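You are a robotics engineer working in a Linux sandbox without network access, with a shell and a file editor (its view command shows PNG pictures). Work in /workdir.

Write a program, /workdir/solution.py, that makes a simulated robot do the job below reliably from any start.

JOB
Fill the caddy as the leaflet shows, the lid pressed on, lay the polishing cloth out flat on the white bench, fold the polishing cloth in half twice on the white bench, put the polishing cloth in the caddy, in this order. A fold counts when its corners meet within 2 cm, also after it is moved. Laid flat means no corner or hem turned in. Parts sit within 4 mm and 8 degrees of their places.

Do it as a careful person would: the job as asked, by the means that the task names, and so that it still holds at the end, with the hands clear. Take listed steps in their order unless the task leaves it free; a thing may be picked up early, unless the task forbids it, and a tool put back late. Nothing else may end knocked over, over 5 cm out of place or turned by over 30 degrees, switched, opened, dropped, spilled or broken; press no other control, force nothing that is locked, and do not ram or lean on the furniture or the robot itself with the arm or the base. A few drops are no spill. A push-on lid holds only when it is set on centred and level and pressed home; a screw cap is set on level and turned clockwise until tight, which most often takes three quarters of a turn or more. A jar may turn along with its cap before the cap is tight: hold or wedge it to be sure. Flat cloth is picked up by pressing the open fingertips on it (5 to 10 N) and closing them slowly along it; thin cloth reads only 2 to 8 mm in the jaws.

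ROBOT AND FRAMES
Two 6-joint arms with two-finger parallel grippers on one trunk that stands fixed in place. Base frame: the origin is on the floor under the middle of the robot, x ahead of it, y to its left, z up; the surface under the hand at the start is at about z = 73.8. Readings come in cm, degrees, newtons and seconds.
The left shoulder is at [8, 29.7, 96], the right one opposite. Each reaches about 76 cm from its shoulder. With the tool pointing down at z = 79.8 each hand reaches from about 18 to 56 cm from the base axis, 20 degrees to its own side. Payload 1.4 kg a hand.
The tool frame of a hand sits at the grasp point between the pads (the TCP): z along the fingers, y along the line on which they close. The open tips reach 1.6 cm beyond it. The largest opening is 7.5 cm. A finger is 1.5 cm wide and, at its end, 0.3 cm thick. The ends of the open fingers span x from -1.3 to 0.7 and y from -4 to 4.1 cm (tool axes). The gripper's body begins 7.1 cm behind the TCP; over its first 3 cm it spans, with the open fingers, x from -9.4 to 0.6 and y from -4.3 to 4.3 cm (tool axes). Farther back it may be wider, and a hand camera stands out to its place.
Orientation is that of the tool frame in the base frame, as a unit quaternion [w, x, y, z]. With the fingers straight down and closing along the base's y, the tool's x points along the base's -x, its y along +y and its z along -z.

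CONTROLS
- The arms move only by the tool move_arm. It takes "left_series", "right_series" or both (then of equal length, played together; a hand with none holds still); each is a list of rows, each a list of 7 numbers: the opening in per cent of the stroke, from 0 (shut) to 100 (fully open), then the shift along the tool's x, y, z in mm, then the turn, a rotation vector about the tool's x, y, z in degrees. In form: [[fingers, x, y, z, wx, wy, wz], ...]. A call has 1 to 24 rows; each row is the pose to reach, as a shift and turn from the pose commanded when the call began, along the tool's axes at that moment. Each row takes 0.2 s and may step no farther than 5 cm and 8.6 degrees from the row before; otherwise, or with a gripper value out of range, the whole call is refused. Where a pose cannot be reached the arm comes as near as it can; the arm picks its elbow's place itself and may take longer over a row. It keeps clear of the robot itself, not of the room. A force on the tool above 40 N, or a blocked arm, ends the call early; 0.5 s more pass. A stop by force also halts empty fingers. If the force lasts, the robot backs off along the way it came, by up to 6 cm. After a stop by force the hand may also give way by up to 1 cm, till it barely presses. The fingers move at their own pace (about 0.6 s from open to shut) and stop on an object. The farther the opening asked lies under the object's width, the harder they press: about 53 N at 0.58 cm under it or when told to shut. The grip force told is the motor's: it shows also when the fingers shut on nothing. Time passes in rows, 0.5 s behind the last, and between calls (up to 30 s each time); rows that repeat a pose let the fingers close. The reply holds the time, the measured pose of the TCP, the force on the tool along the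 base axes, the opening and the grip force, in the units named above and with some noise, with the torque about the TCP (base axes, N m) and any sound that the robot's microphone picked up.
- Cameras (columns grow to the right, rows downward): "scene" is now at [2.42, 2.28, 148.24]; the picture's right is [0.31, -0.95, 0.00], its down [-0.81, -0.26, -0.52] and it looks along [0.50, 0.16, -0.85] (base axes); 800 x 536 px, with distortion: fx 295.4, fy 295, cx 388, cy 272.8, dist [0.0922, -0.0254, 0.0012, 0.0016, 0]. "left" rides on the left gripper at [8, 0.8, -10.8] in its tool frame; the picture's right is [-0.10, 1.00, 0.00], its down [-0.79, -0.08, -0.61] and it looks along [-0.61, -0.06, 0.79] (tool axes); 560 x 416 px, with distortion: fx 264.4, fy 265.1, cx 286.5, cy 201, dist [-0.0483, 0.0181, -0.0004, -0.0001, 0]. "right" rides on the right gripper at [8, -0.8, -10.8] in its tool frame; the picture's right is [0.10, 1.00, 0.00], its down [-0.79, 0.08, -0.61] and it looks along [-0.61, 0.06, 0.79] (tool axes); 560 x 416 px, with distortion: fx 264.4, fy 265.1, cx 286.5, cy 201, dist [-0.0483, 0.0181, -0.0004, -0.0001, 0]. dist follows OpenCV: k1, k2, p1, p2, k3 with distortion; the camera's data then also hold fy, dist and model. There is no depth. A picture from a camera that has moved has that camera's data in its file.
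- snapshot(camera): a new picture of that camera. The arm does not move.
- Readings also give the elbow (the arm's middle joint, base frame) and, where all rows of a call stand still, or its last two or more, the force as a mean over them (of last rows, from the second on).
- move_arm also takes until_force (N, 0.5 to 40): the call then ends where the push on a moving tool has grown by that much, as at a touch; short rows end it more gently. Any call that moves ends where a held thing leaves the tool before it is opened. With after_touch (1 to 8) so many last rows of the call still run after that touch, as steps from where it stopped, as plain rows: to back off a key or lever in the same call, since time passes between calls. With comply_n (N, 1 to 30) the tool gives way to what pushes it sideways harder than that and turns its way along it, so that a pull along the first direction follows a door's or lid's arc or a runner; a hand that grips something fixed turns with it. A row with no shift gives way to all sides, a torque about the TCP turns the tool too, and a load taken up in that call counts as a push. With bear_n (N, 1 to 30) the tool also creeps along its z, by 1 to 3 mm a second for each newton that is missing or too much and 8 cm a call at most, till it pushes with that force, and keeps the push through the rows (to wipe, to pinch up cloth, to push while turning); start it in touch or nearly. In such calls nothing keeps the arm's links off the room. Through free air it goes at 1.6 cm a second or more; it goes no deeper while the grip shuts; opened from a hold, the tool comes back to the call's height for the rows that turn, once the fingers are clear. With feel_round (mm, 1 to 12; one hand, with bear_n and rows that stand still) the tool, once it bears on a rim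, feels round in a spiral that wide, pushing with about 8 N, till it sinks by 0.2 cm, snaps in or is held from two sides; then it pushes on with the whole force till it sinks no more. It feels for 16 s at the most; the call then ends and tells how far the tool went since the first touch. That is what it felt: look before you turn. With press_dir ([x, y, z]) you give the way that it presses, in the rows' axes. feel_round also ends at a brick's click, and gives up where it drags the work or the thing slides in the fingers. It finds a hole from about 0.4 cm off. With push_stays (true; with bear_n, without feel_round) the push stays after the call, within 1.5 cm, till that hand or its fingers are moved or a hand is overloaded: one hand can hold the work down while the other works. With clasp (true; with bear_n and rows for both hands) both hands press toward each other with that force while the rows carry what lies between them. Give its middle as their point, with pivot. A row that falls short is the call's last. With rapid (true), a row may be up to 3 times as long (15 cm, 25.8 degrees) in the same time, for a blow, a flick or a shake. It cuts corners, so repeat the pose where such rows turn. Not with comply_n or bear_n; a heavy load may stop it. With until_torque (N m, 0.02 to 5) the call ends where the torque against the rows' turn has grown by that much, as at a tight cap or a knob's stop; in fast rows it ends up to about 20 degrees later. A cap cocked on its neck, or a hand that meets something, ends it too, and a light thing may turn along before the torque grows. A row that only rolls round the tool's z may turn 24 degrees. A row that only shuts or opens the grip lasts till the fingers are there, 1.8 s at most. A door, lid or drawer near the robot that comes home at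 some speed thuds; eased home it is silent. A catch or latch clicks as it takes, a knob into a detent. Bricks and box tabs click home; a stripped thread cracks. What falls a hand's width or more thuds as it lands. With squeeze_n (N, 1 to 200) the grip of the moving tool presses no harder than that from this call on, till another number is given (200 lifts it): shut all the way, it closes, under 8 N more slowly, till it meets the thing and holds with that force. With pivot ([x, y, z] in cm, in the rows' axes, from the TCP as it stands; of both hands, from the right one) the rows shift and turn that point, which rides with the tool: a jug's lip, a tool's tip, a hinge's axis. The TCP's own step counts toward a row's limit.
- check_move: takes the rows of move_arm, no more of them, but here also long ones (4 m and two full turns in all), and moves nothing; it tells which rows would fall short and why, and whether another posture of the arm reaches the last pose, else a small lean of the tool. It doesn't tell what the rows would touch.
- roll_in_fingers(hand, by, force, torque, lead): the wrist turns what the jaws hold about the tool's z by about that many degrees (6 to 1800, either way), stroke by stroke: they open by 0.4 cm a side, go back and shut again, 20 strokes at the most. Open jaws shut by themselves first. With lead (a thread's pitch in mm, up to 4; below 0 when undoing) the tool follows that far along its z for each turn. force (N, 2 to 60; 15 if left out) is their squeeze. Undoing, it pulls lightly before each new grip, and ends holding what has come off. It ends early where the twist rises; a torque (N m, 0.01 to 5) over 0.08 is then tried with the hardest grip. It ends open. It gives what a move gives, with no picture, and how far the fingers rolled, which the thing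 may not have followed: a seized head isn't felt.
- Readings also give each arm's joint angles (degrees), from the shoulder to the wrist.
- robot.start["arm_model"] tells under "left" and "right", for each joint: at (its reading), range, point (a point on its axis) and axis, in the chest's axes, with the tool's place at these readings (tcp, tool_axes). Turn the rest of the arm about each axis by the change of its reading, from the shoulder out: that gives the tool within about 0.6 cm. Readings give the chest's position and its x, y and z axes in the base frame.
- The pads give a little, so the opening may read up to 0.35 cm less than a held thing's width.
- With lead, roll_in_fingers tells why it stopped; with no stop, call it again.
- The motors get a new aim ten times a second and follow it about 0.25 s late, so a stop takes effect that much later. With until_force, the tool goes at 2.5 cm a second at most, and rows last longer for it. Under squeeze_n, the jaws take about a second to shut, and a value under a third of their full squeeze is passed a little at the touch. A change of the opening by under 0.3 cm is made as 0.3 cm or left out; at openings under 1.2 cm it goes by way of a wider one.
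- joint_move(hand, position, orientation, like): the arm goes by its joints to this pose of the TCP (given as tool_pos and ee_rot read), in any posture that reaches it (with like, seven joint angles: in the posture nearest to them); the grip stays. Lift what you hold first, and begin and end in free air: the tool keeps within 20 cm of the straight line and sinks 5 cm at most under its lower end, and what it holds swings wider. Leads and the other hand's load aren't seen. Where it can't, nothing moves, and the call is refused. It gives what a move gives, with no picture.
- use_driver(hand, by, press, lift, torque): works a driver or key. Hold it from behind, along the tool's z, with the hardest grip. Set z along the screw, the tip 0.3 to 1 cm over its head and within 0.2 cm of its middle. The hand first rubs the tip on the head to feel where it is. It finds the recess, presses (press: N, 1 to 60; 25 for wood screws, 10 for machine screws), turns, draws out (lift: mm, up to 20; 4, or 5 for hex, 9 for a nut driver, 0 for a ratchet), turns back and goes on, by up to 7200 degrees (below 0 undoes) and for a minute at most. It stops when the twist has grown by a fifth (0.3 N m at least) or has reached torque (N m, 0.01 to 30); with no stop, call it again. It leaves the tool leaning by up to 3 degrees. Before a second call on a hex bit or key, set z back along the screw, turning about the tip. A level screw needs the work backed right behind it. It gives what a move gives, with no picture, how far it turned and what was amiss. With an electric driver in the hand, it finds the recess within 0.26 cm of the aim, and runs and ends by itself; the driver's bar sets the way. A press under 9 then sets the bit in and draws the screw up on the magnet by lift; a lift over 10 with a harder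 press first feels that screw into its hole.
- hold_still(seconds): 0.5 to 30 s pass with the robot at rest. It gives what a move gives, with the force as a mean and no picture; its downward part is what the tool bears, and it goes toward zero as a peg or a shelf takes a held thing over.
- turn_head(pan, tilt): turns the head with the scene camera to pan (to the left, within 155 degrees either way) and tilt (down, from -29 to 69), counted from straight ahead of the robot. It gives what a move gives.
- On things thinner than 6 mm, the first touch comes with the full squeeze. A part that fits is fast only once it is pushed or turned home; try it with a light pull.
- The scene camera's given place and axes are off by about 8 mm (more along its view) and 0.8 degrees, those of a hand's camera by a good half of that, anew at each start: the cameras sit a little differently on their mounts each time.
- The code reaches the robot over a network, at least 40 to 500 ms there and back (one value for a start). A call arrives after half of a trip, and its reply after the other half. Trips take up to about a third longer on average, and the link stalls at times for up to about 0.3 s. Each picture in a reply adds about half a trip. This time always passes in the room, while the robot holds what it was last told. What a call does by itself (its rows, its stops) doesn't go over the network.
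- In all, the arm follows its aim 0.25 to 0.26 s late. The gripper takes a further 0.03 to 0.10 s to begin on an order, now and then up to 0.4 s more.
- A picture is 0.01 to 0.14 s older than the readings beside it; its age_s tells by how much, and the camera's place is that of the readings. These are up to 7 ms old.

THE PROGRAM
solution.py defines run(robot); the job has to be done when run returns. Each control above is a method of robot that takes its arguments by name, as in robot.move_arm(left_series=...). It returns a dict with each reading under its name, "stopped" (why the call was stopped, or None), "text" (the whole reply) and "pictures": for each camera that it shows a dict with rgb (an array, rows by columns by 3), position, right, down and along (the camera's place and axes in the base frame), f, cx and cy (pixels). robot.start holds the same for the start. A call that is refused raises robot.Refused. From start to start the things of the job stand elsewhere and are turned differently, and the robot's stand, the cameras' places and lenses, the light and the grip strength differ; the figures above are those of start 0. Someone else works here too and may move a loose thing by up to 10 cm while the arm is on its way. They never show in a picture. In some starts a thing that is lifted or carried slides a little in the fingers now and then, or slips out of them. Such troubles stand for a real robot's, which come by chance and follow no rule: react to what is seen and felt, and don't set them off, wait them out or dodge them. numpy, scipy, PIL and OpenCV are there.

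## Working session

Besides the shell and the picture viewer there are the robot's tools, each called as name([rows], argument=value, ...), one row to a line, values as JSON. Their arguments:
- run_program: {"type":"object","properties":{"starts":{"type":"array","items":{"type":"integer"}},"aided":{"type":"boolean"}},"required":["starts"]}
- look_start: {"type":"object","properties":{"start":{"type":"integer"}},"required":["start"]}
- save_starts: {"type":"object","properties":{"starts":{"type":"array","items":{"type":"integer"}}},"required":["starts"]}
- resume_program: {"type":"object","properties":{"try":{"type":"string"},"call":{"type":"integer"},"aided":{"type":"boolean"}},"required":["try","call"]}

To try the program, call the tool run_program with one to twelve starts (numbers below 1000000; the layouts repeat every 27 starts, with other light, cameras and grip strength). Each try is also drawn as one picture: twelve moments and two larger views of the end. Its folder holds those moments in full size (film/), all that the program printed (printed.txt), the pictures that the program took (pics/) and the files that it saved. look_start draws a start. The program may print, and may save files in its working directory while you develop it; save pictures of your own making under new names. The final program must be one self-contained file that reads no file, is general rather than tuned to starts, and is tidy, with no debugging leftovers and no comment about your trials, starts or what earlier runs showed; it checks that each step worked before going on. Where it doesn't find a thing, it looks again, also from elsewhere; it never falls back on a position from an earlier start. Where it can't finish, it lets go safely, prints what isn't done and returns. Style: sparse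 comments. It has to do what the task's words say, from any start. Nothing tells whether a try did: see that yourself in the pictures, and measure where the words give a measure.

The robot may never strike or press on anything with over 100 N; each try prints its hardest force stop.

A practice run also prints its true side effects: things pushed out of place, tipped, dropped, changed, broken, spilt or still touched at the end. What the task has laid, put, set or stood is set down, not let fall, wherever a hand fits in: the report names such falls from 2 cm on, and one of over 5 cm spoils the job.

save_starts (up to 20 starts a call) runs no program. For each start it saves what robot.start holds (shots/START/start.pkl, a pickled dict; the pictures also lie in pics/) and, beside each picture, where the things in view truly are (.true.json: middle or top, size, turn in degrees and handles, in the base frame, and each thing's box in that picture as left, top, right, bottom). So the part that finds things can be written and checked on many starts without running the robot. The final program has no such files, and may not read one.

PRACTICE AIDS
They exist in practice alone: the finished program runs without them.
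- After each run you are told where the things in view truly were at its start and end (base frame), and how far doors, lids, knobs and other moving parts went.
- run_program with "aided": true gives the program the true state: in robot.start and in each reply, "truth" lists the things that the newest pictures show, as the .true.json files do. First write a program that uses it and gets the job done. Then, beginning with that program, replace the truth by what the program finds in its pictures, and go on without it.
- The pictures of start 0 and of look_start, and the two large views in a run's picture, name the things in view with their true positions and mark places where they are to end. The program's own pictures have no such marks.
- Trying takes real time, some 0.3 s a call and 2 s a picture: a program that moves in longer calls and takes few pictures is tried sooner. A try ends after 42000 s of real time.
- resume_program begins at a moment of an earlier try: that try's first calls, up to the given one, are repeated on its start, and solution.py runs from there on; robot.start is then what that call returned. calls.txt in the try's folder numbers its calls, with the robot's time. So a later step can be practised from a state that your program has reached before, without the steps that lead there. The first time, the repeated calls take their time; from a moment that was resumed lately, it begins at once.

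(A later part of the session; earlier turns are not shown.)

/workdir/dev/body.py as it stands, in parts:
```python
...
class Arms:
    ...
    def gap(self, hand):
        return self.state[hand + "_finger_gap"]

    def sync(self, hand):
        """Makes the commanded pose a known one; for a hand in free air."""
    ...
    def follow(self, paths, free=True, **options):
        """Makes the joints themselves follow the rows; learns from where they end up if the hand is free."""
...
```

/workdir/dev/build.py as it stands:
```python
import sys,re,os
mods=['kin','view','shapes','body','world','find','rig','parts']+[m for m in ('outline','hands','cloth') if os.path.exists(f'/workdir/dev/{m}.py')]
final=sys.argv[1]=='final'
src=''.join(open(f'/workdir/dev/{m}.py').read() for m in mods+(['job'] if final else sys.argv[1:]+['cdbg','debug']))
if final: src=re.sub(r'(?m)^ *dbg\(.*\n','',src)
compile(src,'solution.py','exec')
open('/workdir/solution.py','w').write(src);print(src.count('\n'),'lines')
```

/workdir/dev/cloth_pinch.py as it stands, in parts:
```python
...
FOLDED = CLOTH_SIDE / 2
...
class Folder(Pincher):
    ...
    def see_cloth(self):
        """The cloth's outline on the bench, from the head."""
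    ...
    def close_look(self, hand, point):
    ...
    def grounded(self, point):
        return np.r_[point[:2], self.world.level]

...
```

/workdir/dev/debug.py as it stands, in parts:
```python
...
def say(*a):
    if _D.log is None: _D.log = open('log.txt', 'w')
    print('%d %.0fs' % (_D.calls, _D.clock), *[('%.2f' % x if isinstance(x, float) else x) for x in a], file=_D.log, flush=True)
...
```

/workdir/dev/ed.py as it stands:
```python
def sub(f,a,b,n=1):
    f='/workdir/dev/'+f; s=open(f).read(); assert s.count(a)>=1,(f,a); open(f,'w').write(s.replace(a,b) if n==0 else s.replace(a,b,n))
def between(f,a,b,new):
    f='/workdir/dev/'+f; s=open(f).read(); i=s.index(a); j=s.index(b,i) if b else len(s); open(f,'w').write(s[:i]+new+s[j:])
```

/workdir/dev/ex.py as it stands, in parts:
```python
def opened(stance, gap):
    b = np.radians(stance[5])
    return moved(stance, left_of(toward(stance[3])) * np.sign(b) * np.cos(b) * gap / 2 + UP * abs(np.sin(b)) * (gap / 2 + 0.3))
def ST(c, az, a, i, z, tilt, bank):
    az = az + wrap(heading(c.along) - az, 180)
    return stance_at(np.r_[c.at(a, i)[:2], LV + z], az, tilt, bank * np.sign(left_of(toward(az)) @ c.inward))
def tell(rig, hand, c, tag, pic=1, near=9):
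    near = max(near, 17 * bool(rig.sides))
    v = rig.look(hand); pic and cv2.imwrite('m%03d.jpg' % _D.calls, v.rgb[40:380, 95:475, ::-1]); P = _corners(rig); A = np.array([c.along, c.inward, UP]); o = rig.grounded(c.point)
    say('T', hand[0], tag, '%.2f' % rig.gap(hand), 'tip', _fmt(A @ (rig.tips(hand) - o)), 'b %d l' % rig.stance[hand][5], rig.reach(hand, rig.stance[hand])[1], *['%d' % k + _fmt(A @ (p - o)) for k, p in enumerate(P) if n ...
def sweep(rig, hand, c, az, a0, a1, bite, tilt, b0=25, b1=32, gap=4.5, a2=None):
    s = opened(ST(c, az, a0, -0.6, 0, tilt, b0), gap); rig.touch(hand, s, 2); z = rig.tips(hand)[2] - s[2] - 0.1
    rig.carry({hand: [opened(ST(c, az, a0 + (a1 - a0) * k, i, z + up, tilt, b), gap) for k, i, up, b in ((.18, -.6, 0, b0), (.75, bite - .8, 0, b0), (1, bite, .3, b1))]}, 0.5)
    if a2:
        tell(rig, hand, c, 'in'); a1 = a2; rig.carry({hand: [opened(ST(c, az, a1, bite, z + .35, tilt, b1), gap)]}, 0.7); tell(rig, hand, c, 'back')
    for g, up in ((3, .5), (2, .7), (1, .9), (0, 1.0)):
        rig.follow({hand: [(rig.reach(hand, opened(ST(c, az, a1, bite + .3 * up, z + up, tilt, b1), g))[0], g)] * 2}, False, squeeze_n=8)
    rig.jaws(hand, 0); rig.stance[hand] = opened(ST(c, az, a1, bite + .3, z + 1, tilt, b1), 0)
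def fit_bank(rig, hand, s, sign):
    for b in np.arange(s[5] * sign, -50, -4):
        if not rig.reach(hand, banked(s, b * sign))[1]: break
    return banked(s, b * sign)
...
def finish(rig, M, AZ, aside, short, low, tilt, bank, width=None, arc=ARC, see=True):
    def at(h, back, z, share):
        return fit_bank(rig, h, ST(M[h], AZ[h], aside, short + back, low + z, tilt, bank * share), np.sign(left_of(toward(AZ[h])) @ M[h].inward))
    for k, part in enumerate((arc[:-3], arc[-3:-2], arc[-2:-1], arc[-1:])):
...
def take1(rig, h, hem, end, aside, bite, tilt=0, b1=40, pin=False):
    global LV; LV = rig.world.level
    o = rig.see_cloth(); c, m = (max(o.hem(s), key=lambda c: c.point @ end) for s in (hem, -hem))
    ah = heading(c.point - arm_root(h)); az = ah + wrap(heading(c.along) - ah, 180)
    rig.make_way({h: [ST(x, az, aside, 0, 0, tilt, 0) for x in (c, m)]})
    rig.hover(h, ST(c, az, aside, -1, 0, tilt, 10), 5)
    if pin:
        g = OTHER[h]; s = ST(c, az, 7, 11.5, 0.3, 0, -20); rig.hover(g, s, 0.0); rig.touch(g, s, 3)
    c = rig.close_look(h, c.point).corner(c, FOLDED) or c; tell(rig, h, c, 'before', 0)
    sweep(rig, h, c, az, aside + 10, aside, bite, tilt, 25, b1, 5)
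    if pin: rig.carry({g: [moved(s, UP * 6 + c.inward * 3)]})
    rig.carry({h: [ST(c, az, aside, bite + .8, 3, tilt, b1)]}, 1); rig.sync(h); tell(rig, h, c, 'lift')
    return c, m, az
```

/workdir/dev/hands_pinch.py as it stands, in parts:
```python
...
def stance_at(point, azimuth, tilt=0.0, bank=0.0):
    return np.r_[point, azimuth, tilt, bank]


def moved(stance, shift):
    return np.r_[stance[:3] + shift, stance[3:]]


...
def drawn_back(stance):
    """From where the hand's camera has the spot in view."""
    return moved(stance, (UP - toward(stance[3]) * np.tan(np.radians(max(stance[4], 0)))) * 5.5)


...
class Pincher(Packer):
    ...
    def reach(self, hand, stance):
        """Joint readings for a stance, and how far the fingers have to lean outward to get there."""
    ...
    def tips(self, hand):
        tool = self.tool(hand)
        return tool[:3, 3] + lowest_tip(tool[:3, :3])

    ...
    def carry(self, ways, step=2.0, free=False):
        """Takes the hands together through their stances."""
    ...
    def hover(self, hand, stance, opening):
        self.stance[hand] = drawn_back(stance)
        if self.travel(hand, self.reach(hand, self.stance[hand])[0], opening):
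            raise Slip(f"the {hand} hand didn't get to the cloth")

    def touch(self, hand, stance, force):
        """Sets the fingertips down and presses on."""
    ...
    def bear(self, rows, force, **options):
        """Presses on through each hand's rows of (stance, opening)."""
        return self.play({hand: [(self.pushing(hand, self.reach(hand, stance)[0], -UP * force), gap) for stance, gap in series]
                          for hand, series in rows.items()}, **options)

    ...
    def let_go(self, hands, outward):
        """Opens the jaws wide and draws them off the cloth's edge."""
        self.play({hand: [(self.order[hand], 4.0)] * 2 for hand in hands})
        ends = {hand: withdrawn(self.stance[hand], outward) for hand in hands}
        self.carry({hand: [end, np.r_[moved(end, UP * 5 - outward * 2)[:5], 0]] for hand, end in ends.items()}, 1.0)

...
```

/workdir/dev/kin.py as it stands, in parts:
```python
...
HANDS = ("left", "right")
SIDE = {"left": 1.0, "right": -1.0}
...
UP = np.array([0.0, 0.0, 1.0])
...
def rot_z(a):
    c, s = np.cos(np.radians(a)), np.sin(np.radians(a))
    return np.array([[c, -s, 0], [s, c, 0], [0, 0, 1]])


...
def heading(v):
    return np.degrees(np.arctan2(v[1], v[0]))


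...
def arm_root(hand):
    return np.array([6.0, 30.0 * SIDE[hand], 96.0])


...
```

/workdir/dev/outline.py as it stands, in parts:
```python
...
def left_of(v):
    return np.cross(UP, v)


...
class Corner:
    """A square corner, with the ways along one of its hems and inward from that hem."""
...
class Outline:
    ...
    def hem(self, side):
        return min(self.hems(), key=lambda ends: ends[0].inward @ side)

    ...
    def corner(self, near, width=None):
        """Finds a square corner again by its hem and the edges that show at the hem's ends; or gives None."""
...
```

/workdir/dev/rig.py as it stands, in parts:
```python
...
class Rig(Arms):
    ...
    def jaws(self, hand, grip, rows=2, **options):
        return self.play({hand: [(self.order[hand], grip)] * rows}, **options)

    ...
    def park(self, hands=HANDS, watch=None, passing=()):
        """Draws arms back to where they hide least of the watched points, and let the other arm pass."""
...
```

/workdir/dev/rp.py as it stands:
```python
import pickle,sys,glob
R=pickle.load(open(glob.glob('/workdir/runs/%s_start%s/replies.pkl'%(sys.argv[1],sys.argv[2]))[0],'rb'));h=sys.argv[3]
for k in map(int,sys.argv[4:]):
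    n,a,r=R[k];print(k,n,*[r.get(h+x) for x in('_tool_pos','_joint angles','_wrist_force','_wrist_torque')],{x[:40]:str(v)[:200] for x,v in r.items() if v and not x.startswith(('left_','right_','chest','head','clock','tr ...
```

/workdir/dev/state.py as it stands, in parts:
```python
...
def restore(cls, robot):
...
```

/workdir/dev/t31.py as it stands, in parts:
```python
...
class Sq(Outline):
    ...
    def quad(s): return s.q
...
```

```bash
cd /workdir/dev && ./ll 180 7 0.55 | grep -v ' corner '
```

```text
3 444s CLOTH 0 area 0.99 flaw 0.37 [-0.3 -0.5  0.  -0.4] 1.10 0.30 open 0.97 [0.8 0.1 0.3 1.6] 
27 488s T l lift 0.00 tip [2.9 2.8 3.3] b 32 l 0 1[-0.2 -0.0 0.1] 
28 488s T r lift 0.22 tip [3.0 2.6 3.0] b -32 l 0 2[0.4 1.7 4.3] 
32 498s T l top 0.00 tip [2.9 -1.4 31.4] b 40 l 0 
33 498s T r top 0.22 tip [3.0 -1.3 31.1] b -40 l 0 1[0.7 -0.1 8.8] 2[0.5 -2.8 32.5] 3[-1.1 -0.1 4.6] 
46 517s T l down 0.00 tip [2.8 2.2 2.1] b 20 l 0 
47 517s T r down 0.22 tip [2.9 2.5 2.3] b -20 l 0 1[1.1 1.2 0.1] 2[0.2 2.0 3.8] 3[-1.3 2.7 0.1] 
50 522s T l off 6.52 tip [2.9 0.5 8.4] b 20 l 0 MEET [14.6  1.2] all 15.7 xy 15.7
51 522s T r off 6.48 tip [2.7 0.3 8.1] b -20 l 0 1[0.6 -1.1 0.1] 2[-1.4 1.0 1.1] 3[-1.3 0.3 0.1] MEET [14.6  1.2] all 15.7 xy 15.7
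54 530s CLOTH 1 area 0.26 flaw 9.64 open 0.27  MEET [14.6  1.2] all 15.7 xy 15.7
58 538s T l before 4.92 tip [1.9 -0.8 5.3] b -10 l 0 0[10.8 2.2 0.1] 1[5.5 15.9 0.1] 
70 558s T l lift 0.28 tip [5.0 2.8 2.9] b -40 l 0 0[9.5 1.9 3.2] 1[5.0 15.3 0.1] 
72 563s T l up 0.28 tip [5.1 7.2 13.0] b 35 l 8 0[9.9 7.7 13.5] 1[3.0 6.2 0.4] 2[7.3 11.2 0.8] 3[6.1 11.5 0.1] 
81 572s T l down 0.28 tip [4.9 3.0 2.3] b 22 l 0 0[9.8 2.6 2.6] 1[-0.0 6.6 0.1] 2[5.1 -0.3 0.8] 3[1.0 1.9 0.1] 
84 576s T l off 6.48 tip [5.0 0.5 8.0] b 22 l 5 0[9.9 4.2 3.1] 1[-0.0 6.6 0.1] 2[5.3 -0.3 0.7] 3[1.0 1.9 0.1] MEET [9.7 8.8] all 10.6 xy 10.2
86 580s CLOTH 2 area 0.18 flaw 4.17 open 0.19  MEET [9.7 8.8] all 10.6 xy 10.2
94 596s T r before 4.98 tip [5.6 -1.1 6.0] b 10 l 0 0[10.2 4.6 3.1] 1[0.1 6.3 0.1] 2[5.9 -0.3 0.7] 3[1.5 1.6 0.1] 
107 616s T r lift 0.28 tip [4.8 3.4 2.6] b 45 l 0 0[5.1 4.9 4.3] 1[-2.0 6.5 0.4] 2[1.4 0.7 2.8] 3[-1.5 1.9 0.1] 
110 623s T r tow 0.28 tip [5.1 22.1 7.0] b 25 l 0 0[5.7 24.8 6.9] 1[-1.0 27.0 0.2] 2[1.4 20.3 8.2] 3[0.1 22.5 0.1] 
116 630s T r down 0.28 tip [5.1 2.8 3.1] b 25 l 0 0[4.0 5.5 4.0] 1[-2.2 13.2 0.7] 2[1.1 1.5 3.9] 3[3.9 12.9 1.9] 
119 635s T r off 6.52 tip [5.1 0.7 8.5] b 25 l 2 0[4.0 5.7 4.0] 1[-2.3 13.2 0.7] 2[0.4 1.9 0.8] 3[3.9 13.2 1.9] MEET [ 7.8 11.6] all 11.9 xy 11.8
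122 642s END MEET [ 7.8 11.6] all 11.9 xy 11.8
```

View /workdir/v/a.png

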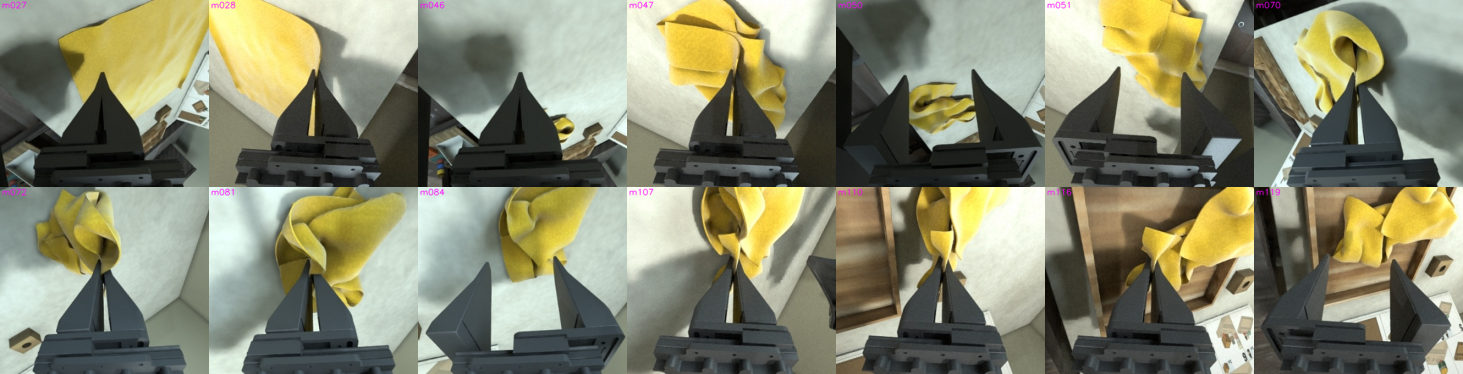

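```bash
cd /workdir/dev && for r in 102 108; do grep -h '^[789] \|^10 ' ../runs/${r}_start62/log.txt | cut -c1-100; python rp.py $r 62 left 8 9 10 | cut -c1-125; done
```

```text
7 458s     follow l n14 [ 0.12 -0.34  0.24  0.1  -0.54  0.35] 
7 458s touch left [-0.12 -0.    0.03]
8 460s     follow l n3 [-0.15 -0.12  0.2  -0.07  0.12 -0.19] 
9 461s touch left [-0.1   0.04 -0.01]
10 466s     follow l n21 [-0.28  0.07 -0.05  0.48  0.24 -0.43] 
10 466s T F [-0.5, -0.5, 3.9]
8 move_arm [30.67, 14.19, 75.52] [43.4, 19.6, 0.0, 149.3, -14.0, 97.7, -48.7] [-0.6, 0.6, 7.1] [-0.07, 0.29, -0.04] {"left jo
9 move_arm [30.67, 14.21, 75.51] [43.4, 19.6, 0.0, 149.3, -14.0, 97.6, -48.7] [-1.2, 0.5, 6.9] [-0.04, 0.24, -0.01] {"left jo
10 move_arm [32.85, 22.78, 75.56] [24.0, 17.2, 0.0, 161.7, -30.7, 90.9, -67.2] [-0.5, -0.5, 3.9] [0.02, 0.07, 0.03] {"left jo
7 458s     follow l n14 [-0.08  0.05  0.03 -0.04 -0.29 -0.08] 
7 458s touch left [-0.1  -0.09 -0.06]
8 460s     follow l n3 [ 0.12 -0.22 -0.17  1.09 -0.24  0.16] 
9 461s touch left [-0.21  0.11 -0.01]
10 465s     follow l n20 [-0.4   0.05 -0.23  0.58  0.2  -0.35] 
8 move_arm [30.63, 14.32, 75.52] [43.1, 19.4, 0.0, 149.1, -13.0, 97.3, -49.0] [-3.1, 0.9, 8.6] [-0.02, 0.21, -0.02] {"left jo
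9 move_arm [30.58, 14.29, 75.52] [43.2, 19.4, 0.0, 149.1, -13.1, 97.2, -49.0] [-1.1, 1.2, 7.0] [0.0, 0.21, -0.02] {"left join
10 move_arm [32.94, 22.68, 75.6] [24.0, 17.2, 0.0, 161.5, -30.7, 90.8, -67.2] [1.0, -3.7, 1.2] [0.11, 0.13, 0.07] {"left join
```

```bash
cd /workdir/dev && python - <<'EOF'
from ed import *
between('ex.py',"def sweep(","def fit_bank(",'''def sweep(rig, hand, c, az, a0, a1, bite, tilt, b0=25, b1=32, gap=4.5, least=0.1):
    for b0 in (15, 20, 12, 25):
        s = opened(ST(c, az, a0, -0.6, 0, tilt, b0), 7); rig.grip[hand] = 7; rig.touch(hand, s, 2); z = rig.tips(hand)[2] - s[2]
        rig.carry({hand: [opened(ST(c, az, a0 + (a1 - a0) * k, i, z + up, tilt, b), 7) for k, i, up, b in ((.15, -.6, -.3, b0), (.5, .4, -.3, b0), (.8, bite - .6, -.2, 27), (1, bite, .3, b1))]}, 0.5)
        rig.follow({hand: [(rig.reach(hand, opened(ST(c, az, a1, bite + .3 * up, z + up, tilt, b1), g))[0], g) for g, up in np.linspace((7, .3), (1, .9), 13)]}, False)
        rig.stance[hand] = opened(ST(c, az, a1, bite + .3, z + 1, tilt, b1), 0)
        rig.follow({hand: [(rig.reach(hand, rig.stance[hand])[0], 0)] * 3}, False, squeeze_n=8); rig.jaws(hand, 0)
        say('T sweep', b0, rig.gap(hand))
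        if rig.gap(hand) > least: return
        rig.let_go([hand], -c.inward)
    raise KeyError('miss')
''')
sub('ex.py',"25, b1, 5)","25, b1, 5, (0, .24, .42)[len(rig.sides)])")
EOF
grep -n "^def fit_bank" ex.py; cat ed.py; python build.py state ex e36
```

```text
23:def fit_bank(rig, hand, s, sign):
def sub(f,a,b,n=1):
    f='/workdir/dev/'+f; s=open(f).read(); assert s.count(a)>=1,(f,a); open(f,'w').write(s.replace(a,b) if n==0 else s.replace(a,b,n))
def between(f,a,b,new):
    f='/workdir/dev/'+f; s=open(f).read(); i=s.index(a); j=s.index(b,i) if b else len(s); open(f,'w').write(s[:i]+new+s[j:])
2989 lines
```

resume_program(try="070_start62", call=237, aided=true)

```text
start 62: the program ran to its end; ended at 643 s after 114 calls; force stops 0; side effects: none; picture: runs/109_start62/film.png
truly, at the start (base frame, cm): caddy middle [43.3, -35.8, 74.8], turned 95.0 degrees; beeswax tin middle [40.4, -9.2, 75.5], turned -154.0 degrees; round wax brush middle [62.6, -11.0, 78.8], turned -18.0 degrees; small oil flask middle [43.5, -20.6, 77.4], turned 171.0 degrees; cork block middle [62.1, 7.3, 75.7], turned 7.0 degrees; tin lid middle [54.2, 1.4, 73.8], turned 74.0 degrees; polishing cloth middle [45.7, 29.8, 75.3], its own corners [[49.3, 26.7, 73.4], [53.8, 34.4, 76.4], [46.0, 34.9, 74.5], [32.7, 26.7, 73.4]], 24% lying open; white bench top [60.1, -1.3, 73.3], turned -88.0 degrees; caddy top [47.2, -35.4, 73.9], turned 95.0 degrees; brush stand middle [53.6, -14.5, 74.5], turned -88.0 degrees
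truly, at the end (base frame, cm): caddy middle [43.3, -35.8, 74.8], turned 95.0 degrees; beeswax tin middle [33.1, -43.9, 76.1], turned 151.0 degrees; round wax brush middle [32.6, -38.7, 79.4], turned -82.0 degrees; small oil flask middle [32.3, -34.3, 78.0], turned -144.0 degrees; cork block middle [31.7, -28.9, 76.3], turned -84.0 degrees; tin lid middle [33.1, -43.9, 78.0], turned 10.0 degrees; polishing cloth middle [45.6, -36.1, 74.7], its own corners [[46.1, -37.2, 74.6], [39.7, -43.2, 74.7], [42.5, -44.5, 75.4], [44.3, -37.0, 74.0]], 25% lying open; white bench top [60.1, -1.3, 73.3], turned -88.0 degrees; caddy top [47.2, -35.4, 73.9], turned 95.0 degrees
a99 F47 G25 MEET [1.9 3.2] all 8.8 xy 8.8 real 622s
```

```bash
cd /workdir/dev && ./ll 180 7 0.55 | grep -v ' corner '
```

```text
3 444s CLOTH 0 area 0.99 flaw 0.37 [-0.3 -0.5  0.  -0.4] 1.10 0.30 open 0.97 [0.8 0.1 0.3 1.6] 
14 472s T sweep 15 0.20
23 488s T sweep 15 0.20
25 490s T l lift 0.20 tip [3.0 2.8 3.3] b 32 l 0 1[0.7 1.6 4.3] 
26 490s T r lift 0.20 tip [2.8 2.4 2.9] b -32 l 0 2[0.6 1.7 3.7] 
30 501s T l top 0.20 tip [2.8 -1.6 31.4] b 40 l 0 0[-0.0 -1.3 2.7] 1[0.6 -2.8 32.0] 
31 501s T r top 0.20 tip [2.9 -1.5 31.0] b -40 l 0 2[0.7 -2.4 32.1] 3[1.2 0.1 3.8] 
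44 520s T l down 0.20 tip [2.9 2.3 2.3] b 20 l 0 0[-0.7 -0.4 0.1] 1[0.3 1.2 3.2] 
45 520s T r down 0.20 tip [2.8 2.3 2.2] b -20 l 0 2[0.4 1.9 3.3] 3[0.4 2.0 0.1] 
48 524s T l off 6.52 tip [2.9 0.5 8.3] b 20 l 0 0[-0.8 -0.4 0.1] 1[-0.1 0.6 1.1] MEET [1.6 1.8] all 29.5 xy 29.5
49 524s T r off 6.52 tip [2.9 0.4 8.2] b -20 l 0 2[-0.4 0.4 1.0] 3[0.4 1.8 0.2] MEET [1.6 1.8] all 29.5 xy 29.5
52 532s CLOTH 1 area 0.47 flaw 1.51 [-2.   0.3  0.1 -0.2] 0.50 0.40 open 0.48 [0.1 1.1 1.  0.2] MEET [1.6 1.8] all 29.5 xy 29.5
56 541s T l before 4.92 tip [4.2 -0.9 5.4] b -10 l 0 0[-0.1 -0.1 0.1] 1[1.0 0.5 1.1] 
63 559s T sweep 15 0.32
65 560s T l lift 0.32 tip [4.9 2.8 2.9] b -40 l 0 0[-1.6 0.7 0.1] 1[-1.3 1.6 2.2] 
67 564s T l up 0.32 tip [5.0 7.1 13.0] b 35 l 0 0[2.0 0.9 11.4] 1[-1.4 8.2 12.6] 
76 572s T l down 0.32 tip [5.0 2.8 2.4] b 26 l 0 0[6.6 7.2 0.5] 1[-0.8 1.4 1.8] 2[1.6 -0.3 0.9] 3[1.4 0.3 0.1] 
79 576s T l off 6.48 tip [5.0 0.8 8.0] b 26 l 7 0[6.7 6.2 0.5] 1[-0.9 1.3 1.6] 2[1.6 -0.3 0.8] 3[1.4 0.3 0.1] MEET [7.9 3.1] all 9.0 xy 9.0
81 581s CLOTH 2 area 0.25 flaw 0.62 [-0.8 -0.2  0.5  0.3] 0.50 0.10 open 0.26 [0.5 1.6 0.8 0.1] MEET [7.9 3.1] all 9.0 xy 9.0
88 595s T r before 5.02 tip [5.9 -1.4 6.0] b 10 l 0 0[6.9 6.2 0.5] 1[-0.6 1.3 1.6] 2[1.9 -0.3 0.8] 3[1.6 0.3 0.1] 
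96 614s T sweep 15 0.50
99 616s T r lift 0.48 tip [5.1 3.3 2.7] b 45 l 0 0[6.4 5.9 1.1] 1[-0.5 1.5 2.8] 2[2.1 0.9 4.3] 3[1.3 0.7 0.1] 
102 623s T r tow 0.48 tip [5.2 22.0 7.1] b 25 l 0 0[5.9 25.0 4.9] 1[-0.8 21.3 8.7] 2[2.0 20.6 9.9] 3[4.7 19.6 3.3] 
108 631s T r down 0.48 tip [5.3 2.6 2.9] b 25 l 0 0[6.1 6.8 1.2] 1[-0.5 1.2 3.9] 2[2.1 0.8 5.4] 3[4.4 6.0 0.7] 
111 635s T r off 6.54 tip [5.1 0.7 8.6] b 25 l 2 0[6.1 5.8 1.3] 1[-0.8 0.4 1.4] 2[1.9 -1.2 2.1] 3[4.3 6.1 0.7] MEET [1.9 3.2] all 8.8 xy 8.8
114 642s END MEET [1.9 3.2] all 8.8 xy 8.8
```

View /workdir/v/a.png

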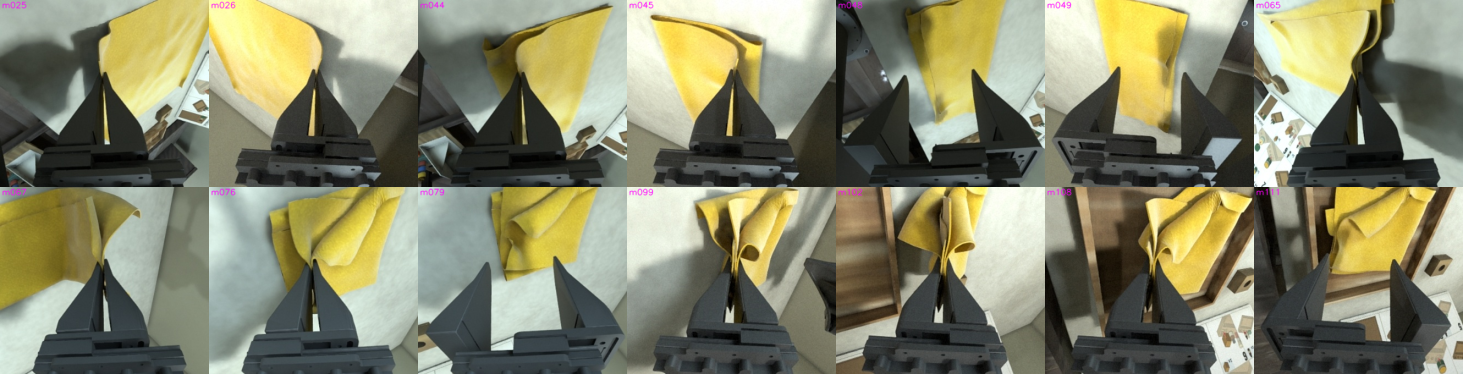

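```bash
cd /workdir/dev && python - <<'EOF'
from ed import *
sub('ex.py',"gap=4.5, least=0.1):\n    for b0 in (15, 20, 12, 25):\n","gap=4.5, least=0.1, t1=None):\n    t0 = tilt\n    for b0 in (15, 20, 12, 25):\n        tilt = t0\n")
sub('ex.py',"        rig.follow({hand: [(rig.reach(hand, opened(ST(c, az, a1, bite + .3 * up","""        if t1: tilt = t1; rig.carry({hand: [opened(ST(c, az, a1, bite, z + .4, tilt, b1), 7)]}); tell(rig, hand, c, 'in')
        rig.follow({hand: [(rig.reach(hand, opened(ST(c, az, a1, bite + .3 * up""")
sub('ex.py',"    near = max(near, 17 * bool(rig.sides))\n","")
EOF
cat >> ex.py <<'EOF'
def turn(rig, spots, mid, goal, angle, gap=4.0):
    W = {h: [stance_at(rig.grounded(mid + (goal - mid) * k + rot_z(angle * k) @ (p - mid)), az + angle * k) for k in np.linspace(0, 1, 36)] for h, (p, az) in spots.items()}
    for h in W: rig.hover(h, W[h][0], gap)
    for h in W: rig.touch(h, W[h][0], 4)
    rig.bear({h: [(s, gap) for s in W[h]] for h in W}, 4)
    for h in W: rig.stance[h] = W[h][-1]
    rig.carry({h: [drawn_back(W[h][-1])] for h in W})
    rig.sides[:] = [rot_z(angle) @ s for s in rig.sides]
EOF
cat > e37.py <<'EOF'

def run(robot):
    global LV
    rig = restore(Folder, robot); LV = rig.world.level; X, Y = rig.site[:3, 0], rig.site[:3, 1]
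    o = rig.see_cloth()
    if rig.sides[0] @ X > .7:
        mid = o.quad().mean(0); ax = left_of(rig.sides[0])
        turn(rig, {'left': (mid + ax * 10, 25), 'right': (mid - ax * 10, 70)}, mid, np.array([48.5, 6, 0]), -90)
        o = rig.see_cloth()
    C = {h: max(o.hem(-X), key=lambda c: c.point @ Y * SIDE[h]) for h in HANDS}; M = {h: max(o.hem(X), key=lambda c: c.point @ Y * SIDE[h]) for h in HANDS}
    AZ = {h: heading(C[h].along) for h in HANDS}; A = {'right': 2.8, 'left': 1.8}; T = 38
    for h, run, t0 in (('right', 9, 12), ('left', 2, T)):
        rig.hover(h, ST(C[h], AZ[h], 1, 0, 0, t0, 0), 7)
        C[h] = rig.close_look(h, C[h].point).corner(C[h]) or C[h]; tell(rig, h, C[h], 'before', 0)
        sweep(rig, h, C[h], AZ[h], A[h] + run, A[h], 2.0, t0, least=.24 if run > 5 else .1, t1=T)
    rig.carry({h: [ST(C[h], AZ[h], A[h], 2.5, 3, T, 32)] for h in HANDS}, 1)
    for h in HANDS: rig.sync(h); tell(rig, h, C[h], 'lift')
    tow = 12
    rig.carry({h: [ST(C[h], AZ[h], A[h], 2, 8, T, 30), ST(C[h], AZ[h], A[h], 1.7 + 10 - tow, 16, T, 15)] for h in HANDS}, 1.5, free=True)
    M = {h: Corner(m.point - C[h].inward * tow, m.along, m.inward) for h, m in M.items()}
    finish(rig, M, AZ, A, 2.4, 2.5, T, 20)
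    rig.sides.append(-M['left'].inward); rig.see_cloth()
EOF
sed -i 's/ST(M\[h\], AZ\[h\], aside,/ST(M[h], AZ[h], aside[h] if isinstance(aside, dict) else aside,/' ex.py
python build.py state ex e37
```

```text
2992 lines
```

resume_program(try="102_start62", call=290, aided=true)

```text
start 62: the program ran to its end; ended at 686 s after 90 calls; force stops 3, the hardest at 47 N; side effects: wk cloth is still touched; picture: runs/110_start62/film.png
truly, at the start (base frame, cm): caddy middle [43.3, -35.8, 74.8], turned 95.0 degrees; beeswax tin middle [40.4, -9.2, 75.5], turned -154.0 degrees; round wax brush middle [62.6, -11.0, 78.8], turned -18.0 degrees; small oil flask middle [43.5, -20.6, 77.4], turned 171.0 degrees; cork block middle [62.1, 7.3, 75.7], turned 7.0 degrees; tin lid middle [54.2, 1.4, 73.8], turned 74.0 degrees; polishing cloth middle [45.7, 29.8, 75.3], its own corners [[49.3, 26.7, 73.4], [53.8, 34.4, 76.4], [46.0, 34.9, 74.5], [32.7, 26.7, 73.4]], 24% lying open; white bench top [60.1, -1.3, 73.3], turned -88.0 degrees; caddy top [47.2, -35.4, 73.9], turned 95.0 degrees; brush stand middle [53.6, -14.5, 74.5], turned -88.0 degrees
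truly, at the end (base frame, cm): caddy middle [43.3, -35.8, 74.8], turned 95.0 degrees; small oil flask middle [32.3, -34.3, 78.0], turned -144.0 degrees; cork block middle [31.7, -28.9, 76.3], turned -84.0 degrees; polishing cloth middle [47.5, 3.6, 73.6], its own corners [[63.2, 9.0, 73.4], [62.3, 9.4, 73.7], [41.5, -11.1, 73.9], [42.1, -11.2, 74.1]], 49% lying open; white bench top [60.1, -1.3, 73.3], turned -88.0 degrees; brush stand middle [53.6, -14.5, 74.5], turned -88.0 degrees; leaflet middle [77.6, -17.3, 86.6], turned -88.0 degrees
KeyError: 'miss'
F49 F49 real 610s
```

```bash
cd /workdir/dev && ./ll 180 4 0.75
```

```text
3 518s CLOTH 1 area 0.49 flaw 0.50 [-0.4 -0.6 -0.1  0.3] 0.50 0.30 open 0.50 [0.1 0.5 1.5 1.4] MEET [0.9 0.7] all 29.1 xy 29.1
15 547s   ! {'stopped': 'stopped in row 8 (left hand): the arm was blocked (arm near the other arm); the commanded pose is
16 548s   ! {'left': 'row 1 (row 1: the arm would meet the other arm; short by 1.4 cm and 5.0 degrees)', 'right': 'row 1 (
26 576s CLOTH 1 area 0.49 flaw 0.54 [-0.5 -0.1  0.4 -0.7] 0.70 0.30 open 0.50 [0.1 0.4 1.5 1.5] MEET [1.  0.8] all 29.3 xy 29.2
29 582s T r before 7.04 tip [-0.8 0.8 5.6] b 0 l 0 2[-0.1 0.4 1.5] 3[-0.2 1.2 1.5] 
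36 596s T r in 7.04 tip [2.9 5.0 2.9] b -32 l 0 2[-3.3 2.5 0.8] 3[-3.4 3.4 1.4] 
39 602s T sweep 15 0.28
42 606s T l before 6.96 tip [-8.0 2.9 5.3] b 0 l 0 
43 610s   ! {'stopped': 'stopped in row 12 (left hand): the force on the tool passed its limit at 45 N (the readings are f
44 611s   ! {'stopped': 'stopped in row 1 (left hand): the force on the tool passed its limit at 47 N (the readings are fr
49 617s T l in 6.96 tip [2.2 4.9 4.3] b 32 l 0 
52 623s T sweep 15 0.00
56 630s   ! {'stopped': 'stopped in row 1 (left hand): the force on the tool passed its limit at 46 N (the readings are fr
61 637s T l in 7.00 tip [1.2 5.1 3.3] b 32 l 0 
64 643s T sweep 20 0.00
73 656s T l in 7.00 tip [1.5 5.1 2.3] b 32 l 0 
76 662s T sweep 12 0.00
85 675s T l in 7.00 tip [2.5 4.6 2.0] b 32 l 0 
88 682s T sweep 25 0.00
90 686s Traceback (most recent call last):
  File "solution.py", line 2988, in run
    _run(Spy(robot))
    ~~~~^^^^^^^^^^^^
  File "solution.py", line 2848, in run
    sweep(rig, h, C[h], AZ[h], A[h] + run, A[h], 2.0, t0, least=.24 if run > 5 else .1, t1=T)
    ~~~~~^^^^^^^^^^^^^^^^^^^^^^^^^^^^^^^^^^^^^^^^^^^^^^^^^^^^^^^^^^^^^^^^^^^^^^^^^^^^^^^^^^^^
  File "solution.py", line 2783, in sweep
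    raise KeyError('miss')
KeyError: 'miss'
```

View /workdir/v/a.png

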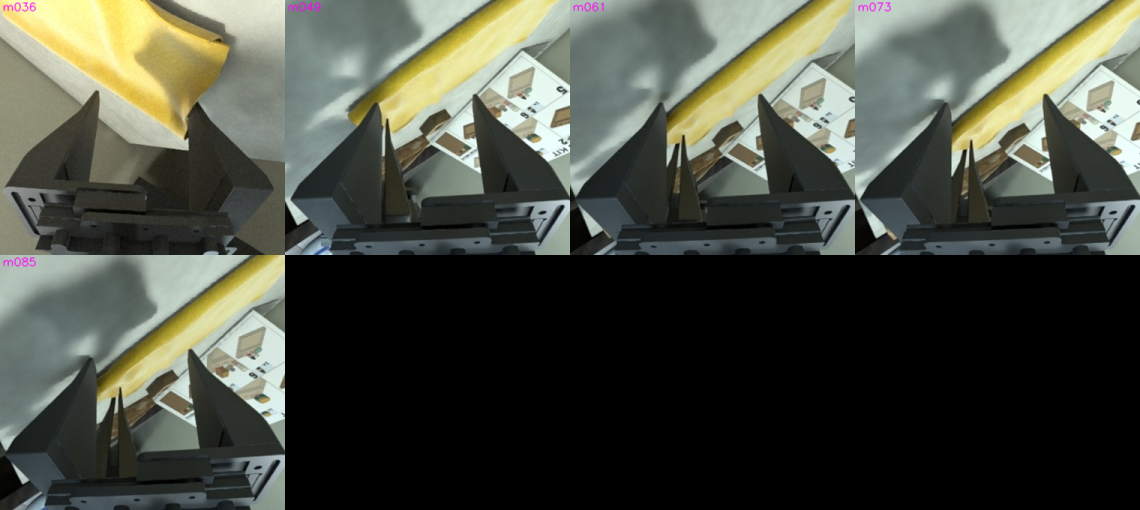

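```bash
cd /workdir/dev && python - <<'EOF'
from ed import *
sub('ex.py',"least=0.1, t1=None):\n    t0 = tilt\n","least=0.1, t1=None):\n    t0 = a1\n")
sub('ex.py',"        tilt = t0\n","        a1 = t0\n")
sub('ex.py',"if t1: tilt = t1; rig.carry({hand: [opened(ST(c, az, a1, bite, z + .4, tilt, b1), 7)]}); tell(rig, hand, c, 'in')","if t1: tell(rig, hand, c, 'in'); a1 = t1; rig.carry({hand: [opened(ST(c, az, a1, bite, z + .2, tilt, b1), 7)]}, .7); tell(rig, hand, c, 'back')")
sub('ex.py',"near=9):\n","near=9):\n    near = max(near, 17 * bool(rig.sides))\n")
sub('ex.py',"s = ST(c, az, 7, 11.5, 0.3, 0, -20); rig.hover(g, s, 0.0); rig.touch(g, s, 3)","p = rig.grounded(c.at(7.2, pin)) + UP * .3; s = stance_at(p, heading(p - arm_root(g)), 20); rig.hover(g, s, 7.0); rig.touch(g, s, 4)")
sub('ex.py',"aside + 10, aside, bite, tilt, 25, b1, 5, (0, .24, .42)[len(rig.sides)])","11.5, 3.2, bite, tilt, 25, b1, 5, (0, .24, .42)[len(rig.sides)], aside > 5 and aside)")
sub('ex.py',"(.8, bite - .6, -.2, 27)","(.8, bite - .6, -.2, b1 - 8)")
EOF
cat > e38.py <<'EOF'

def run(robot):
    rig = restore(Folder, robot); Y = rig.site[:3, 1]; h = 'left'; A = 9.8
    c, m, az = take1(rig, h, Y, -rig.sides[0], A, 2.0, 0, 42, 17)
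    rig.park(['right'])
    m = Corner(m.point - c.inward * 8, m.along, m.inward)
    for x in ((2, 9, 35), (2, 14, 0), (7, 13, -40)):
        rig.carry({h: [ST(c, az, A, x[0], x[1], 0, x[2])]}, 1.5, free=True)
    tell(rig, h, c, 'up', 1, 14)
    finish(rig, {h: m}, {h: az}, A, 2.8, 2.4, 0, 50, FOLDED, ((10.5, 9, 1), (5.5, 6, 1), (1.8, 2.5, 1), (0, 0, 1)))
    rig.sides.append(-m.inward); rig.see_cloth()
EOF
python build.py state ex e38
```

```text
2982 lines
```

resume_program(try="102_start62", call=290, aided=true)

```text
start 62: the program ran to its end; ended at 587 s after 45 calls; force stops 0; side effects: none; picture: runs/111_start62/film.png
truly, at the start (base frame, cm): caddy middle [43.3, -35.8, 74.8], turned 95.0 degrees; beeswax tin middle [40.4, -9.2, 75.5], turned -154.0 degrees; round wax brush middle [62.6, -11.0, 78.8], turned -18.0 degrees; small oil flask middle [43.5, -20.6, 77.4], turned 171.0 degrees; cork block middle [62.1, 7.3, 75.7], turned 7.0 degrees; tin lid middle [54.2, 1.4, 73.8], turned 74.0 degrees; polishing cloth middle [45.7, 29.8, 75.3], its own corners [[49.3, 26.7, 73.4], [53.8, 34.4, 76.4], [46.0, 34.9, 74.5], [32.7, 26.7, 73.4]], 24% lying open; white bench top [60.1, -1.3, 73.3], turned -88.0 degrees; caddy top [47.2, -35.4, 73.9], turned 95.0 degrees; brush stand middle [53.6, -14.5, 74.5], turned -88.0 degrees
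truly, at the end (base frame, cm): caddy middle [43.3, -35.8, 74.8], turned 95.0 degrees; beeswax tin middle [33.1, -43.9, 76.1], turned 151.0 degrees; round wax brush middle [32.6, -38.7, 79.4], turned -82.0 degrees; small oil flask middle [32.3, -34.3, 78.0], turned -144.0 degrees; cork block middle [31.7, -28.9, 76.3], turned -84.0 degrees; tin lid middle [33.1, -43.9, 78.0], turned 10.0 degrees; polishing cloth middle [39.7, 9.7, 73.9], its own corners [[46.5, 2.7, 74.8], [45.2, 2.2, 74.1], [45.3, 1.9, 73.7], [46.0, 2.7, 74.4]], 26% lying open; white bench top [60.1, -1.3, 73.3], turned -88.0 degrees; caddy top [47.2, -35.4, 73.9], turned 95.0 degrees
F49 G25 real 244s
```

```bash
cd /workdir/dev && ./ll 180 6 0.65
```

```text
3 518s CLOTH 1 area 0.49 flaw 0.50 [-0.4 -0.7 -0.1  0.3] 0.50 0.30 open 0.50 [0.1 0.5 1.5 1.4] MEET [0.9 0.7] all 29.1 xy 29.1
12 537s T l before 5.16 tip [9.9 -0.9 5.7] b -10 l 0 0[14.1 0.3 0.1] 1[13.4 0.5 0.5] 
18 547s T l in 6.96 tip [3.0 4.6 2.8] b -42 l 0 0[12.9 -0.4 0.6] 1[12.3 0.1 0.7] 
20 550s T l back 6.96 tip [9.9 4.6 2.9] b -42 l 0 0[14.6 0.6 0.4] 1[13.6 1.2 1.8] 
23 556s T sweep 15 0.28
26 558s T l lift 0.28 tip [9.8 2.9 2.7] b -42 l 0 0[14.3 1.4 3.1] 1[13.2 2.0 4.1] 
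31 570s T l up 0.28 tip [9.9 7.2 13.2] b 40 l 6 0[14.5 7.7 14.9] 1[13.2 8.2 14.6] 
33 571s   corner [-0.2  0.3] seen-true [-14.    1.   -1.4]
35 573s   corner [ 0.2 -0.8] seen-true [-13.9  -0.7  -1.5]
37 575s   corner [ 0.7 -0.1] seen-true [-13.2   0.1  -1.5]
40 578s T l down 0.28 tip [9.8 2.9 2.2] b 18 l 0 0[14.7 2.5 3.2] 1[13.3 2.1 3.2] 2[13.4 -0.1 0.4] 3[14.1 0.8 1.2] 
43 582s T l off 6.52 tip [9.8 0.6 7.9] b 18 l 6 0[14.7 0.8 1.5] 1[13.4 0.2 0.8] 2[13.5 -0.1 0.4] 3[14.2 0.8 1.1] MEET [0.6 0.5] all 1.8 xy 1.4
45 586s CLOTH 2 area 0.25 flaw 0.38 [ 0.1 -0.  -0.1  0.1] 0.60 0.30 open 0.26 [1.5 0.8 0.4 1.1] MEET [0.6 0.5] all 1.8 xy 1.4
```

View /workdir/v/a.png

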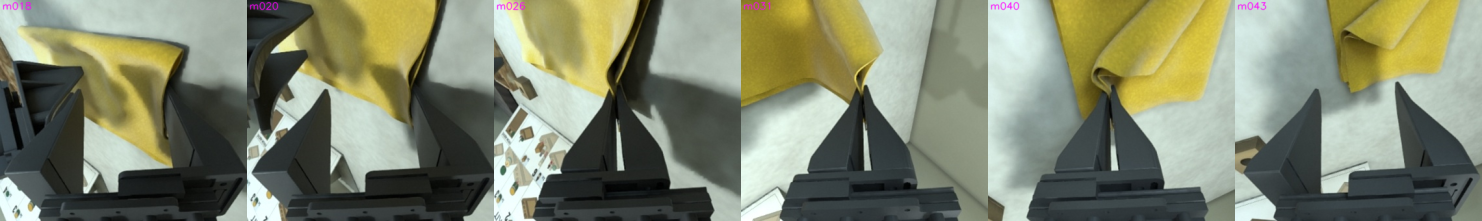

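```bash
cd /workdir/dev && cat > e38.py <<'EOF'

def run(robot):
    rig = restore(Folder, robot); Y = rig.site[:3, 1]; h = 'left'; A = 9.8; W = 14.3
    c, m, az = take1(rig, h, Y, -rig.sides[0], A, 2.0, 0, 42, 17)
    rig.park(['right'])
    sg = np.sign(left_of(c.along) @ c.inward)
    def swing(c, m, deg, z, bank):
        F = m.at(W, 14.3); R = rot_z(sg * deg); k = Corner(F + R @ (m.point - F), R @ m.along, R @ m.inward)
        return fit_bank(rig, h, ST(k, az + sg * deg, A, 2.8 + .3 * (z - 2.4), z, 0, bank), -sg)
    s0, s1 = rig.stance[h], swing(c, m, 90, 3.5, 40)
    rig.carry({h: [moved((s0 + s1) / 2, UP * 2.5)]}, 1, free=True); tell(rig, h, c, 'half', 1, 14)
    for deg in (90, 60, 30):
        rig.carry({h: [swing(c, m, d, 3.5, 40) for d in (min(90, deg + 15), deg)]}, 1, free=True); tell(rig, h, c, 'sw', 1, 14)
    m = rig.close_look(h, m.point).corner(m, FOLDED) or m
    rig.carry({h: [swing(c, m, d, z, 40) for d, z in ((20, 3.2), (10, 2.8), (0, 2.4))]}, 1, free=True)
    finish(rig, {h: m}, {h: az}, A, 2.8, 2.4, 0, 40, FOLDED, [(0, 0, 1)] * 4, False)
    rig.sides.append(-m.inward); rig.see_cloth()
EOF
sed -i "s/if t1: tell(rig, hand, c, 'in'); /if t1: /; s/; tell(rig, hand, c, 'back')//" ex.py; python build.py state ex e38
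```

```text
2988 lines
```

resume_program(try="102_start62", call=290, aided=true)

```text
start 62: the program ran to its end; ended at 591 s after 45 calls; force stops 0; side effects: none; picture: runs/112_start62/film.png
truly, at the start (base frame, cm): caddy middle [43.3, -35.8, 74.8], turned 95.0 degrees; beeswax tin middle [40.4, -9.2, 75.5], turned -154.0 degrees; round wax brush middle [62.6, -11.0, 78.8], turned -18.0 degrees; small oil flask middle [43.5, -20.6, 77.4], turned 171.0 degrees; cork block middle [62.1, 7.3, 75.7], turned 7.0 degrees; tin lid middle [54.2, 1.4, 73.8], turned 74.0 degrees; polishing cloth middle [45.7, 29.8, 75.3], its own corners [[49.3, 26.7, 73.4], [53.8, 34.4, 76.4], [46.0, 34.9, 74.5], [32.7, 26.7, 73.4]], 24% lying open; white bench top [60.1, -1.3, 73.3], turned -88.0 degrees; caddy top [47.2, -35.4, 73.9], turned 95.0 degrees; brush stand middle [53.6, -14.5, 74.5], turned -88.0 degrees
truly, at the end (base frame, cm): caddy middle [43.3, -35.8, 74.8], turned 95.0 degrees; beeswax tin middle [33.1, -43.9, 76.1], turned 151.0 degrees; round wax brush middle [32.6, -38.7, 79.4], turned -82.0 degrees; small oil flask middle [32.3, -34.3, 78.0], turned -144.0 degrees; cork block middle [31.7, -28.9, 76.3], turned -84.0 degrees; tin lid middle [33.1, -43.9, 78.0], turned 10.0 degrees; polishing cloth middle [38.2, 2.7, 73.8], its own corners [[46.4, -3.1, 74.6], [44.8, -4.1, 74.1], [44.4, -4.5, 73.6], [45.3, -3.7, 74.1]], 26% lying open; white bench top [60.1, -1.3, 73.3], turned -88.0 degrees; caddy top [47.2, -35.4, 73.9], turned 95.0 degrees
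F49 G26 real 294s
```

```bash
cd /workdir/dev && ./ll 180 7 0.58 | grep -v ' sw \|half'
```

```text
3 518s CLOTH 1 area 0.49 flaw 0.50 [-0.4 -0.6 -0.1  0.3] 0.50 0.30 open 0.50 [0.1 0.5 1.5 1.4] MEET [0.9 0.7] all 29.1 xy 29.1
11 536s T l before 5.16 tip [10.0 -0.8 5.6] b -10 l 0 0[14.2 0.2 0.1] 1[13.4 0.5 0.5] 
20 555s T sweep 15 0.30
23 558s T l lift 0.30 tip [9.7 2.7 2.7] b -42 l 0 0[14.3 1.2 3.2] 1[13.3 1.8 4.1] 
40 582s T l down 0.30 tip [9.8 2.8 2.3] b 4 l 0 0[14.9 2.7 3.7] 1[13.5 2.3 3.9] 2[13.0 -0.6 0.4] 3[13.6 0.2 1.2] 
43 586s T l off 6.50 tip [9.7 0.9 7.8] b 4 l 4 0[15.0 0.7 1.3] 1[13.4 -0.2 0.8] 2[13.0 -0.6 0.3] 3[13.9 0.2 0.8] MEET [1.3 0.8] all 2.6 xy 2.4
45 590s CLOTH 2 area 0.26 flaw 0.29 [ 0.4  0.   0.  -0.2] 0.40 0.20 open 0.26 [1.3 0.8 0.3 0.8] MEET [1.3 0.8] all 2.6 xy 2.4
```

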